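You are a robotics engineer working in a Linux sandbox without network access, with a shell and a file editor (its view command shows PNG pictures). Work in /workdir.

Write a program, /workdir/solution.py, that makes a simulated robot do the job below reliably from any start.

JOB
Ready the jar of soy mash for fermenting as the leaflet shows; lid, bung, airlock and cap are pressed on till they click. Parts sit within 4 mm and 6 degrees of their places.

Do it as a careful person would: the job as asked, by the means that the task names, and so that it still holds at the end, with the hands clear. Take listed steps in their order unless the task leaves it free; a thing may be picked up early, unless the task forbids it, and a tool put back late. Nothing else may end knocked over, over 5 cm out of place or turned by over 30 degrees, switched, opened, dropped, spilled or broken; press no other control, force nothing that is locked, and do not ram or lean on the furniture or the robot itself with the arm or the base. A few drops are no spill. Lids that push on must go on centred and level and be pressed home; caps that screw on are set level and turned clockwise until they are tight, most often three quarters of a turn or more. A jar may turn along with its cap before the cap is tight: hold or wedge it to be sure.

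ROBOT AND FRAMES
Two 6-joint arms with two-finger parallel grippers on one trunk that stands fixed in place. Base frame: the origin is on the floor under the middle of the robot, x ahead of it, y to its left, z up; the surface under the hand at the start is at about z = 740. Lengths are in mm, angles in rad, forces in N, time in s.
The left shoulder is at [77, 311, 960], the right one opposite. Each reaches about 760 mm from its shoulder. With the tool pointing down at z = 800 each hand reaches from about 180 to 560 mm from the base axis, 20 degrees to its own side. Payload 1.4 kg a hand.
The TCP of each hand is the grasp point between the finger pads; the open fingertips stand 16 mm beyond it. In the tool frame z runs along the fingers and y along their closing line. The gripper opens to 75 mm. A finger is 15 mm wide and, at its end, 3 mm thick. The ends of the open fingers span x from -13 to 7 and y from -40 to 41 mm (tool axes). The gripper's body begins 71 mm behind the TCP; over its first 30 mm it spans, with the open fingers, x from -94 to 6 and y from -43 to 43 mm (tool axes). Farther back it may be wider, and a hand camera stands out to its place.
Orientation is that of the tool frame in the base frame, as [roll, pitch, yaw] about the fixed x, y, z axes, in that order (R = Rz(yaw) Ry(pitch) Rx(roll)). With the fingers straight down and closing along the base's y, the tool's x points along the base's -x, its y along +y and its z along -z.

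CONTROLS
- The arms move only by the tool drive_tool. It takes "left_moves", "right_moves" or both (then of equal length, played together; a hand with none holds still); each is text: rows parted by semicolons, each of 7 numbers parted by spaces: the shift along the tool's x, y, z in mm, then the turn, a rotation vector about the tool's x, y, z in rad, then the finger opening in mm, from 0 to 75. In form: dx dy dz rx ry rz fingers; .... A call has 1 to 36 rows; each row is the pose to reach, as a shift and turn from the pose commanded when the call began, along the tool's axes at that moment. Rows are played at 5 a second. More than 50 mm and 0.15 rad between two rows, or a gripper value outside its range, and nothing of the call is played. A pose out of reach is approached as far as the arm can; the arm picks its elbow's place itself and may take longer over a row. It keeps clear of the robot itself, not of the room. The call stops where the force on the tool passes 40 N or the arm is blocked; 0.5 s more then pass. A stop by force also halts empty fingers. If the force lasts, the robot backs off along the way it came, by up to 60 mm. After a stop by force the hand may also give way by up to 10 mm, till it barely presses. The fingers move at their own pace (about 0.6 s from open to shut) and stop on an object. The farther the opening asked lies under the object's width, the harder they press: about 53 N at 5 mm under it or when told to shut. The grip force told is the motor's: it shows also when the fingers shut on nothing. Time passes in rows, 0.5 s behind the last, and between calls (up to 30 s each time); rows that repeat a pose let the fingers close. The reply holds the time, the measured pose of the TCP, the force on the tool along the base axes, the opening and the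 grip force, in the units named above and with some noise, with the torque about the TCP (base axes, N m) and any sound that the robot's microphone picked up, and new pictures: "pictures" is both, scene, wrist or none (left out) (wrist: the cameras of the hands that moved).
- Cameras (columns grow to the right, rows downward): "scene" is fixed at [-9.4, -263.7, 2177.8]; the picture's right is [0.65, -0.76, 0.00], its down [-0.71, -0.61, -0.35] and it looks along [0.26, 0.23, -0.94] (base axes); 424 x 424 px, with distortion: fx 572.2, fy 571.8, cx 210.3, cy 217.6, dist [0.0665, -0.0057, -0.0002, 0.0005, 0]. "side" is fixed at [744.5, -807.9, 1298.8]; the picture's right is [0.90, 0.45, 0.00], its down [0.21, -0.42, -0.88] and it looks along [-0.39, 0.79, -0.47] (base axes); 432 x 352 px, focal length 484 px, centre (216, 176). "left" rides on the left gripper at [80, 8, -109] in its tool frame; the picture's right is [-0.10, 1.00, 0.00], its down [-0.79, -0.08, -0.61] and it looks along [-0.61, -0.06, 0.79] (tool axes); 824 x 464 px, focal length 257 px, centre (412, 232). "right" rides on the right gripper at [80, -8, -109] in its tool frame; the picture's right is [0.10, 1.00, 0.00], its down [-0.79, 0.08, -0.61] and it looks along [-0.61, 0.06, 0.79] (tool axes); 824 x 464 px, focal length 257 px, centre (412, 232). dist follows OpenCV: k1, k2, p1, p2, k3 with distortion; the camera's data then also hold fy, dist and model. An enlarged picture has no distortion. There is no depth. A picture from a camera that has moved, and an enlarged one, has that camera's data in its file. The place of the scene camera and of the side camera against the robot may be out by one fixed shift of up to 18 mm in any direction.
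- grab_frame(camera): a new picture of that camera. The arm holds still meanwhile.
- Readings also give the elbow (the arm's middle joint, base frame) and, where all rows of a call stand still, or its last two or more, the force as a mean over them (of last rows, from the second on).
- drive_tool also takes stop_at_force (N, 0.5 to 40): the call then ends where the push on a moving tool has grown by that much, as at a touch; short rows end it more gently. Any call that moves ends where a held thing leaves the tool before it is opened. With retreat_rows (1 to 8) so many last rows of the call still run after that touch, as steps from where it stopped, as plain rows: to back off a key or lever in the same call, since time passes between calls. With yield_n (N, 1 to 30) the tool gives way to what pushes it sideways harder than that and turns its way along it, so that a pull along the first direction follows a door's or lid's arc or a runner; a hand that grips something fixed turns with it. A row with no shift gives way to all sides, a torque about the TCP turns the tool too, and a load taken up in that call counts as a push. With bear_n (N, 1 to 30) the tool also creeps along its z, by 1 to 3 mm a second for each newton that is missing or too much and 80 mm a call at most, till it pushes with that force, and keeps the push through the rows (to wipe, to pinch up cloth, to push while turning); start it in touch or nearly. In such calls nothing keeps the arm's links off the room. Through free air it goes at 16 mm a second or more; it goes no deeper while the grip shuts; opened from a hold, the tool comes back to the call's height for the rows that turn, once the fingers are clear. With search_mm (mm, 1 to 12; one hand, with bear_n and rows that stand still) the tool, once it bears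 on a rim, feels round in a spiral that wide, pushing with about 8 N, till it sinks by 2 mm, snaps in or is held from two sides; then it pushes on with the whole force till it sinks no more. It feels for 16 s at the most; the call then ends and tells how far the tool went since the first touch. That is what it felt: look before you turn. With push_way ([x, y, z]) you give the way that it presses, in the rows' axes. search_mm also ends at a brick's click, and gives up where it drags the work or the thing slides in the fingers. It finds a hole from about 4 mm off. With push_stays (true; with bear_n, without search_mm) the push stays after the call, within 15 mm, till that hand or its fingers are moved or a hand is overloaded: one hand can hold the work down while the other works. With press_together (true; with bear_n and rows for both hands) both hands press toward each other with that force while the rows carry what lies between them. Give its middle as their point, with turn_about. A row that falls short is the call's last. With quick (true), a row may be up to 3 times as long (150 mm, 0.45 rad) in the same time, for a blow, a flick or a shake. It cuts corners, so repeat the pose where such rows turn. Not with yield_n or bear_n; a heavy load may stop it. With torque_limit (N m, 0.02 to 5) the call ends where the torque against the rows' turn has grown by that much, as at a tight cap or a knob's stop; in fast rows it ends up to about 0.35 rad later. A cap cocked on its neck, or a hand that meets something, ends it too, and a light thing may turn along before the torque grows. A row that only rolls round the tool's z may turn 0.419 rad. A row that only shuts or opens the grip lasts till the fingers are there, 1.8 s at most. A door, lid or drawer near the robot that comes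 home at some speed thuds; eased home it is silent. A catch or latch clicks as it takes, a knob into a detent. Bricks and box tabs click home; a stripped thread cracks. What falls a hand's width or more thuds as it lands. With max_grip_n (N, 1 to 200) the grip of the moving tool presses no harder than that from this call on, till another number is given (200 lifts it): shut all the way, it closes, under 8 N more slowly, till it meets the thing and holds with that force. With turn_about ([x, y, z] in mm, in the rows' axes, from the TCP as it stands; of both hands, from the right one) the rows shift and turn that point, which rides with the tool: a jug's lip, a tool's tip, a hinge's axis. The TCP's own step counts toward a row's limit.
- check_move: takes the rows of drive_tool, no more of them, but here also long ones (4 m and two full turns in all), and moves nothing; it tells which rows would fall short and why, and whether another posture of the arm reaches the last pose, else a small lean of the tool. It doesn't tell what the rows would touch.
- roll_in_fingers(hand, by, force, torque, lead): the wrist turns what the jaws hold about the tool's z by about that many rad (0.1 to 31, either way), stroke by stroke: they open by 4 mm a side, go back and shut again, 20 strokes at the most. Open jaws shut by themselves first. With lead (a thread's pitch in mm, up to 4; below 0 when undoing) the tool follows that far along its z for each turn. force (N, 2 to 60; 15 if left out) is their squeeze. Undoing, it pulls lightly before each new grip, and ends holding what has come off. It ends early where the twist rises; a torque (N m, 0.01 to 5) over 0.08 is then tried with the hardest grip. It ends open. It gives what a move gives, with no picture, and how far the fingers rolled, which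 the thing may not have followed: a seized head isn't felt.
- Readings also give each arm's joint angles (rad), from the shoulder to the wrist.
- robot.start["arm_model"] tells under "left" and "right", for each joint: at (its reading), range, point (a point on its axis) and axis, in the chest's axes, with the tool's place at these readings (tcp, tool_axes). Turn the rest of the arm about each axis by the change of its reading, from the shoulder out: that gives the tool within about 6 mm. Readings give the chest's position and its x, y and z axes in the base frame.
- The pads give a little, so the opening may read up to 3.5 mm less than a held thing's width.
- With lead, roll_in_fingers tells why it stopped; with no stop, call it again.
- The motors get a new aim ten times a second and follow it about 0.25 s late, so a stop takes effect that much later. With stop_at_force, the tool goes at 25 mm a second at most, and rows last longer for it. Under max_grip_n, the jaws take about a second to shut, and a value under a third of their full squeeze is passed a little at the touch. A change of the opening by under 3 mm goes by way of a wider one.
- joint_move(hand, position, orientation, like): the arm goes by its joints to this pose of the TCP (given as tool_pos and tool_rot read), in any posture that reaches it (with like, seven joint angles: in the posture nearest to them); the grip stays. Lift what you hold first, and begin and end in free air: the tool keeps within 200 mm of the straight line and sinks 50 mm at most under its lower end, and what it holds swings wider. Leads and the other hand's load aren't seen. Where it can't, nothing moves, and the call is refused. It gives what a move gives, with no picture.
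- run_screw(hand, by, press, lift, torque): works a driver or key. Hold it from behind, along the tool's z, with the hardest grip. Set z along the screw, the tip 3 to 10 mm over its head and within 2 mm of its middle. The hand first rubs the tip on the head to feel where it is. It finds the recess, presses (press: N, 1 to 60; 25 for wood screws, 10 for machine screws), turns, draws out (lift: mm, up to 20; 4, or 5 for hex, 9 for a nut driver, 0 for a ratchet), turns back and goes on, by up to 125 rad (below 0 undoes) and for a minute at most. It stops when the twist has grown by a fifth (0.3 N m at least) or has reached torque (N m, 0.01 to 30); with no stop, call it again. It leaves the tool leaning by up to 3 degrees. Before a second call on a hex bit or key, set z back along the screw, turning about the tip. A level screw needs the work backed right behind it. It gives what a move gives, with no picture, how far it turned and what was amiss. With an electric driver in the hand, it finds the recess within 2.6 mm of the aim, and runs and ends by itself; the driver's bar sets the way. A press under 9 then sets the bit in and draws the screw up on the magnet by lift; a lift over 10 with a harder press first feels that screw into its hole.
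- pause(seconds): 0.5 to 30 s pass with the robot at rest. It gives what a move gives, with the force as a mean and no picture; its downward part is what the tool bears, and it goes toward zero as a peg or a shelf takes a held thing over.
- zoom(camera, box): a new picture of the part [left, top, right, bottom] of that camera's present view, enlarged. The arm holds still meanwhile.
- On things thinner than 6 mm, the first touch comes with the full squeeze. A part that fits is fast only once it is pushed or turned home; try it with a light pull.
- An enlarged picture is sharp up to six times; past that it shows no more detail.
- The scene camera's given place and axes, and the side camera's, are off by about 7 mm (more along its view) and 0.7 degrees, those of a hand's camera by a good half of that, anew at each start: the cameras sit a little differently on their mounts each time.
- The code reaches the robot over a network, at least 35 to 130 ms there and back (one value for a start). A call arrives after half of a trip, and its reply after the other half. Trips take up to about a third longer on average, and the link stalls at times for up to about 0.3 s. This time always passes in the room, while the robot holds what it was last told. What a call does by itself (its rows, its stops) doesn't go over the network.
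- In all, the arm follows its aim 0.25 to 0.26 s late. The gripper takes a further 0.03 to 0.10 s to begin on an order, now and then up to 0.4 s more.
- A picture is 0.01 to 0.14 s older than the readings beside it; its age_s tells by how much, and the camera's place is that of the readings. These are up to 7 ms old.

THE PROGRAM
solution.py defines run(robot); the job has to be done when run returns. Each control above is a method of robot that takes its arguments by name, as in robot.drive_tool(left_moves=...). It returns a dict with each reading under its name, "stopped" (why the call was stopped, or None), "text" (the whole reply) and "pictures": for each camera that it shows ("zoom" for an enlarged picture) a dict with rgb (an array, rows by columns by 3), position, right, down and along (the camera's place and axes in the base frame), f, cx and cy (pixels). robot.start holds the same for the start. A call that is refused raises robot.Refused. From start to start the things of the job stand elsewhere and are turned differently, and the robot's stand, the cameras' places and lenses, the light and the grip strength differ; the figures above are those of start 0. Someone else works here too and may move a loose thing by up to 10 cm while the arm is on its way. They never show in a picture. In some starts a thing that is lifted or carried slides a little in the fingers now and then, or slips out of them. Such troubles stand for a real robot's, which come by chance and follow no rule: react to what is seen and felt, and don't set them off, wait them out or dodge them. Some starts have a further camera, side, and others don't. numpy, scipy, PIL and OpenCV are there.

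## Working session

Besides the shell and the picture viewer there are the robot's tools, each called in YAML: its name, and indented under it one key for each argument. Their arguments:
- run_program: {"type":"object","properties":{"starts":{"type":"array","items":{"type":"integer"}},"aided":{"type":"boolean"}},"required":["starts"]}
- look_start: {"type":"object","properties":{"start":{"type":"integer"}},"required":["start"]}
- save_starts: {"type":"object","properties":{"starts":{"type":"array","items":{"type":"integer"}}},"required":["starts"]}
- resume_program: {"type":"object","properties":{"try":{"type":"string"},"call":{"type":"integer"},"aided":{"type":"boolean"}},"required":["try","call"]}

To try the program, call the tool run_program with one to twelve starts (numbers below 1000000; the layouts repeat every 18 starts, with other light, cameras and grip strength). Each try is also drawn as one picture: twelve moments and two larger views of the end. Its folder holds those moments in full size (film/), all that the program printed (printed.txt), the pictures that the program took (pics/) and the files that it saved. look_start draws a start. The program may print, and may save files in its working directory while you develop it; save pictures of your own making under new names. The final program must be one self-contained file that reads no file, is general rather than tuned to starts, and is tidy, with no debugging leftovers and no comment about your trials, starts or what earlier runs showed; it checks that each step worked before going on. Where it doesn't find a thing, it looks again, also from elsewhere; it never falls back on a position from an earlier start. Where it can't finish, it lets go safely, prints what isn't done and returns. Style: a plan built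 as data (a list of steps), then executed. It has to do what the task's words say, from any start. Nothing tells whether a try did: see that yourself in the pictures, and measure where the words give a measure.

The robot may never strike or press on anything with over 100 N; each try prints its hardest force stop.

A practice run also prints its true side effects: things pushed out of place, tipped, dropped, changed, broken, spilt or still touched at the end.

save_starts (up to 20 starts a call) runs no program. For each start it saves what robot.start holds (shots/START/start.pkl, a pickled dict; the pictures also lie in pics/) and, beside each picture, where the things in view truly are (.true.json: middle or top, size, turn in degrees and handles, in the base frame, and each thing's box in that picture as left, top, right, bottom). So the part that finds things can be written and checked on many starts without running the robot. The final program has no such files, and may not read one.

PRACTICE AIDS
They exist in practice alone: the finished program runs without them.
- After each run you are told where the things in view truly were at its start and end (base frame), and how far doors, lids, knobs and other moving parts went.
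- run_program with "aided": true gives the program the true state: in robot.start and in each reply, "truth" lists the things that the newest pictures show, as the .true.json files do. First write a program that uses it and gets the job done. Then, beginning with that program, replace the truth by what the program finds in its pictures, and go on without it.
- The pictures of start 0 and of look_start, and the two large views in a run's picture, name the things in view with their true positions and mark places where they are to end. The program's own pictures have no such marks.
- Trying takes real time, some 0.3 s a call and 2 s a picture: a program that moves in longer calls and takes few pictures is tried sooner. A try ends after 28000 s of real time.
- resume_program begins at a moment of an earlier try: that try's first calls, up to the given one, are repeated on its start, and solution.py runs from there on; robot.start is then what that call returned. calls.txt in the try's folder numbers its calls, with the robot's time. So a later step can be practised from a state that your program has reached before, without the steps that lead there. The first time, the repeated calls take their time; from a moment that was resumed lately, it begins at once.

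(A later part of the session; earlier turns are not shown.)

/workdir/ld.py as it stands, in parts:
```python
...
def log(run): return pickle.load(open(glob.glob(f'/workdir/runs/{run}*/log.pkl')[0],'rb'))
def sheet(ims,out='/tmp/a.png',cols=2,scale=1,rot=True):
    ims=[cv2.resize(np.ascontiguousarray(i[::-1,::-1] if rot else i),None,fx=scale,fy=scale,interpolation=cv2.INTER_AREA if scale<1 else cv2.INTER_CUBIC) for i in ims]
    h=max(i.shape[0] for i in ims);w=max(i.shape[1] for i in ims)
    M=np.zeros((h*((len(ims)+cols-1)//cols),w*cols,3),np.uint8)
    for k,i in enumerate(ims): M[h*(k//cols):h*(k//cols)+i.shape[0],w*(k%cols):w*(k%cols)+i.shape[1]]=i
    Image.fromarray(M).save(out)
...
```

```bash
cd /workdir && cat solution.py ld.py t9.py t2.py
```

```text
import sys,os,pickle
os.environ['OMP_NUM_THREADS']='1'
sys.path.insert(0,'/workdir')
from main import *
def run(robot):
    A={s:Arm(robot,s) for s in('left','right')};L=[]
    T={t['name']:t for t in robot.start['truth']};jar=np.array(T['mash jar']['centre'])-16.5*heading(T['mash jar']['yaw']*DEGREE);jar[2]=740
    def park(a,sg): a.travel(Pose([280,450*sg,990],tool_rotation(0,0)))
    def shot(a,tag,box=None):
        r=robot.zoom(camera=a.side,box=box) if box else robot.grab_frame(camera=a.side)
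        L.append(dict(tag=tag,side=a.side,pic=list(r['pictures'].values())[0],joints=a.joints.copy(),ways=a.ways.copy(),width=a.width,truth=r.get('truth')))
    for s,sg in(('left',1),('right',-1)): park(A[s],sg)
    v=take_overview(robot,FixedRig(robot.start['pictures']['scene']))
    for s,sg in(('left',1),('right',-1)):
        a=A[s];shot(a,'tips',[300,150,524,276]);a.opening=0
        for p,az,pit in(([420,330,930],0,15),([420,160,930],-35,25)):
            a.travel(Pose(np.multiply(p,[1,sg,1]),tool_rotation(az*sg*DEGREE,pit*DEGREE)));shot(a,'cal')
        if int(os.getcwd().split('start')[-1])<111:
          for az,h,pit in((-35,930,30),(-35,880,45),(-10,840,50)):
            a.travel(Pose(jar+UP*(h-740)-130*heading(az*sg*DEGREE),tool_rotation(az*sg*DEGREE,pit*DEGREE)))
            vv=View(L[-1]['pic'] if L[-1]['tag']=='cal' else L[-1]['pic'],a.rig,(a.joints,a.ways));vv.focal=257.1;vv.centre=np.array([412,232]);c=vv.project(jar+UP*60)[0];hh=95/vv.grain(jar+UP*60)
            c=np.clip(c,[hh*1.776,hh],[824-hh*1.776,464-hh]);shot(a,'jar',[int(c[0]-hh*1.776),int(c[1]-hh),int(c[0]+hh*1.776),int(c[1]+hh)])
          a.glide(a.tool.moved([0,0,80]))
        park(a,sg)
    pickle.dump(dict(start=robot.start,over={'rgb':v.rgb,'f':v.focal,'cx':v.centre[0]+.5,'cy':v.centre[1]+.5},shots=L),open('log.pkl','wb'))
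import os
os.environ['OMP_NUM_THREADS']='1'
import pickle,glob,sys,time,numpy as np,cv2
from PIL import Image
np.set_printoptions(precision=2,suppress=True,linewidth=170)
def log(run): return pickle.load(open(glob.glob(f'/workdir/runs/{run}*/log.pkl')[0],'rb'))
def sheet(ims,out='/tmp/a.png',cols=2,scale=1,rot=True):
    ims=[cv2.resize(np.ascontiguousarray(i[::-1,::-1] if rot else i),None,fx=scale,fy=scale,interpolation=cv2.INTER_AREA if scale<1 else cv2.INTER_CUBIC) for i in ims]
    h=max(i.shape[0] for i in ims);w=max(i.shape[1] for i in ims)
    M=np.zeros((h*((len(ims)+cols-1)//cols),w*cols,3),np.uint8)
    for k,i in enumerate(ims): M[h*(k//cols):h*(k//cols)+i.shape[0],w*(k%cols):w*(k%cols)+i.shape[1]]=i
    Image.fromarray(M).save(out)
def draw(view,pairs,img=None,col=(255,0,255),sp=5):
    img=view.rgb.copy() if img is None else img
    for shape,pose in pairs:
        _,px,_,w=view.edges(shape,pose,sp)
        for p,ww in zip(px,w): cv2.circle(img,tuple(np.round(p*16).astype(int).tolist()),10,col if ww>.3 else (0,255,255),-1,cv2.LINE_AA,4)
    return img
def crop(view,img,point,half,size=300):
    c=view.project(np.asarray(point,float))[0];h=half/view.grain(np.asarray(point,float));k=size/2/h
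    return cv2.warpAffine(img,np.array([[k,0,size/2-k*c[0]],[0,k,size/2-k*c[1]]]),(size,size),flags=cv2.INTER_CUBIC)
from main import *
TH={'mash jar':JAR,'pressing plate':PLATE,'stoneware weight':WEIGHTS[0],'sealing ring':RING,'jar lid':LID,'bored bung':BUNG,'airlock':AIRLOCK,'airlock float':FLOAT,'airlock cap':CAP,'dial thermometer':THERMOMETER}
SH={k:v.shape for k,v in TH.items()}
def rough(t):
    c=np.array(t['centre'],float);sh=SH[t['name']]
    if t['name']=='mash jar': return Pose(np.r_[(c-16.5*heading(t['yaw']*DEGREE))[:2],740])
    if t['tilt']>170: return Pose.along(c+UP*sh.height/2,-UP)
    return Pose(c-UP*sh.height/2)
from ld import *
import inspect,textwrap,main;MER=main.MER=[]
exec(textwrap.dedent(inspect.getsource(Survey.best_match)).replace('    return best','    MER.append(most);return best'),main.__dict__);Survey.best_match=main.best_match
R=sys.argv[1:] or ['019_start100','019_start104']+[f'020_start{s}' for s in(108,110,112,114,115,120,125)];ims=[]
N={v.name:k for k,v in TH.items()};N['second weight']='stoneware weight'
for run in R:
  d=log(run);st=d['start'];v=View(d['over'],FixedRig(st['pictures']['scene']));t0=time.time();S=Survey(v);img=v.rgb.copy();out=[]
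  B=S.boards();print(run,[(b.half[:2]*2).round() for b,p in B],end='')
  for th in [JAR,LID,PLATE,SLEEVE,'leaf',RING,*WEIGHTS,CAP,FLOAT,BUNG,HIGH_POST,LOW_POST,AIRLOCK,THERMOMETER]:
    if th=='leaf': print('   leaf',[(round(b.half[1]*2),(p*Pose([0,0,-140])).position[:2].round()) for b,p in S.leaflet()]);continue
    m=S.search_sleeve(jar) if th is SLEEVE else S.search(th.shape,th.colour,th.rests)
    if m is NO_MATCH: out.append(th.name+' MISSING');ims.append(np.zeros((100,100,3),np.uint8));continue
    mid=m.pose.at(th.shape.middle);px=v.project(mid)[0]
    if th is JAR: jar=Pose(v.at_height(px,740+th.shape.middle)-UP*th.shape.middle);S.strike(GLASS,jar);m0=m
    S.strike(th.shape,m.pose);draw(v,[(th.shape,m.pose)],img);v.screens.append((th.shape,Pose.along(v.at_height(px,745+mid[2]-th.shape.lowest(m.pose)[2])-m.pose.axis*th.shape.middle,m.pose.axis)));ims.append(crop(v,img,mid,th.shape.size*1.3,100))
    T=[t for t in st['truth'] if t['name']==N.get(th.name,'mash jar' if th is SLEEVE else '')]
    def where(t): return rough(t).at(th.shape.middle)+(79.2*heading(t['yaw']*DEGREE) if th is SLEEVE else 0) if th in(JAR,SLEEVE) else np.array(t['centre'])
    e=min([(length(v.at_height(px,where(t)[2])-where(t)),abs(m.pose.tilt/DEGREE-t['tilt'])) for t in T]+[(99,0)]) if T else (0,0)
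    if 0 and 'post' in th.name: out.append(str([p.inward(v.at_height(px,750+th.shape.middle))[:2].round() for b,p in B if p.position[1]<0]))
    out.append('%s %.2f/%.2f'%(th.name[-4:],m.quality,MER[-1])+(' E%.0f'%e[0] if e[0]>25 else '')+(' T%.0f'%e[1] if e[1]>4 else ''))
  print('   ',', '.join(out),'%.1fs'%(time.time()-t0))
sheet(ims,cols=14,rot=False)
from ld import *
def calib(run,verbose=True):
  d=log(run);st=d['start'];rigs={'scene':FixedRig(st['pictures']['scene']),'left':ArmRig(st,'left'),'right':ArmRig(st,'right')}
  C=Calibration(list(rigs.values()));v=View(d['over'],rigs['scene']);M=[]
  for t in st['truth']:
    if t['name'] not in SH or 40<t['tilt']<170: continue
    sh=SH[t['name']];m=find_shape(v,sh,rough(t),30,(t['tilt']>2 and t['tilt']<40)*.35)
    flat=t['tilt'] in(0,180)
    L=Landmark(rough(t),.6 if flat else 3,.4 if flat else 5,.003 if flat else .3);M.append((t,sh,L))
    if sh is not JAR:C.add(v,L,m)
  C.adjust()
  V=[]
  for s in d['shots']:
    if s['tag']=='tips':
      r=rigs[s['side']];tool=r.chain.forward(r.true_joints(s['joints'],s['ways']))[0];sh=find_fingertips(View(s['pic'],r,(s['joints'],s['ways'])),tool,s['width'])
      if verbose: print('tips',s['side'],s['width'],sh@tool.rotation)
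      if s['width']>70: r.rough_seat=r.rough_seat.moved(sh@tool.rotation)
      continue
    for rep in range(2):
      v=View(s['pic'],rigs[s['side']],(s['joints'],s['ways']));v.screens=[(Fingers(s['width']),rigs[s['side']].chain.forward(rigs[s['side']].true_joints(s['joints'],s['ways']))[0])]
      if rep: C.sightings=C.sightings[:n]
      n=len(C.sightings)
      for t,sh,L in M:
        if sh is JAR: continue
        mid=L.pose.at(sh.middle)
        if not v.shows(mid+np.array([[1,0,0],[-1,0,0],[0,1,0],[0,-1,0]])*sh.radius*.6).all() or v.grain(mid)>sh.size/12: continue
        u=C.uncertainty(v,L);m=find_shape(v,sh,L.pose,min(3*np.sqrt(np.linalg.eigvalsh(u[:3,:3]).max()),45),0)
        e=misfit(L.pose,m.pose);chi=e@np.linalg.solve(u+m.covariance,e)
        if verbose and rep: print(s['side'],s['tag'],t['name'],'q %.2f'%m.quality,'chi %.0f'%chi,e[:3]@v.pose.rotation,e[3:5]*57)
        if m.quality>.55 and chi<40: C.add(v,L,m)
      C.adjust()
  for s in d['shots']:
    s['view']=View(s['pic'],rigs[s['side']],(s['joints'],s['ways']))
  return d,rigs,C,M
if __name__=='__main__':
  d,rigs,C,M=calib(sys.argv[1])
  for k in('left','right'):
    r=rigs[k];print(k,r.values[:6]*57,r.values[6:12]*1e5,r.values[12:18]*1e3,r.values[18:21],r.values[21:]*57)
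```

View /workdir/start0/pics/000_side.png

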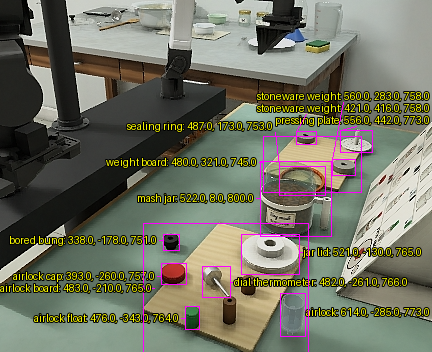

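```bash
cd /workdir && python3 -c "
from ld import *
ims=[log(r)['over']['rgb'] for r in ['020_start108','020_start114']]
print([i.shape for i in ims])
sheet(ims,cols=2,scale=0.6,rot=False)
d=log('020_start108')
print(d['start'].keys()); print(d['start']['arm_model']['left'])
print([(s['tag'],s['side']) for s in d['shots']])
"; cat truths.py
```

```text
[(1165, 1625, 3), (1544, 1590, 3)]
dict_keys(['stopped', 'text', 'time_s', 'left_tool_pos', 'left_tool_rot', 'left_wrist_force', 'left_ft_torque', 'left_gripper_width', 'left_finger_force', 'left_joint angles', 'left_elbow', 'right_tool_pos', 'right_tool_rot', 'right_wrist_force', 'right_ft_torque', 'right_gripper_width', 'right_finger_force', 'right_joint angles', 'right_elbow', 'chest position', 'chest axes', 'truth', 'pictures', 'arm_model'])
{'at': [-0.55065, 0.08011, 0.0, 1.70362, 1.35176, 1.58092, -0.54751], 'range': [[-2.58309, 3.01942], [-1.53589, 2.05949], [0.0, 0.0], [0.03491, 3.05433], [-1.53589, 1.53589], [0.03491, 3.10669], [-2.05949, 2.05949]], 'point': [[60.0, 300.0, -40.9], [77.1, 310.4, 0.0], [77.1, 310.4, 0.0], [95.0, 321.5, 263.2], [309.9, 453.4, 270.0], [344.0, 474.3, 196.3], [310.3, 454.1, 160.7]], 'axis': [[0.0, 0.0, -1.0], [-0.5232, 0.8522, 0.0], [0.0, 0.0, 0.0], [-0.5232, 0.8522, 0.0], [-0.5232, 0.8522, 0.0], [0.8522, 0.5232, 0.0062], [0.0, -0.0118, 0.9999]], 'slides': [False, False, False, False, False, False, False], 'tcp': [266.3, 455.5, 29.7], 'tool_axes': [[-1.0, -0.0032, -0.0001], [-0.0032, 0.9999, 0.0118], [0.0, 0.0118, -0.9999]]}
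[('tips', 'left'), ('cal', 'left'), ('cal', 'left'), ('jar', 'left'), ('jar', 'left'), ('jar', 'left'), ('tips', 'right'), ('cal', 'right'), ('cal', 'right'), ('jar', 'right'), ('jar', 'right'), ('jar', 'right')]
import json,pickle,glob
import numpy as np
def truth(s):
    T={}
    for f in sorted(glob.glob(f'shots/{s}/pics/*.true.json')):
        for t in json.load(open(f))['things']:
            T[(t['name'],tuple(t['centre']))]=t
    return list(T.values())
if __name__=='__main__':
  A={}
  for s in range(18):
    st=pickle.load(open(f'shots/{s}/start.pkl','rb'))
    p=st['pictures']
    print(s,list(p),p['scene']['position'],p['scene']['f'],p['scene']['rgb'].shape,p['left']['f'],p['left']['rgb'].shape,st['chest position'],st['left_tool_pos'],p['side']['position'] if 'side' in p else None)
    for t in truth(s): A.setdefault(t['name'],[]).append((s,t))
  for n in A:
    print(n)
    for s,t in A[n]: print('  ',s,[int(v) for v in t['centre']],[int(v) for v in t['size']],int(t['yaw']),t['tilt'],[int(v) for v in t['foot_top_z']],{k:v for k,v in t.items() if k not in('name','centre','size','yaw','tilt','foot_top_z','box')} or '')
```

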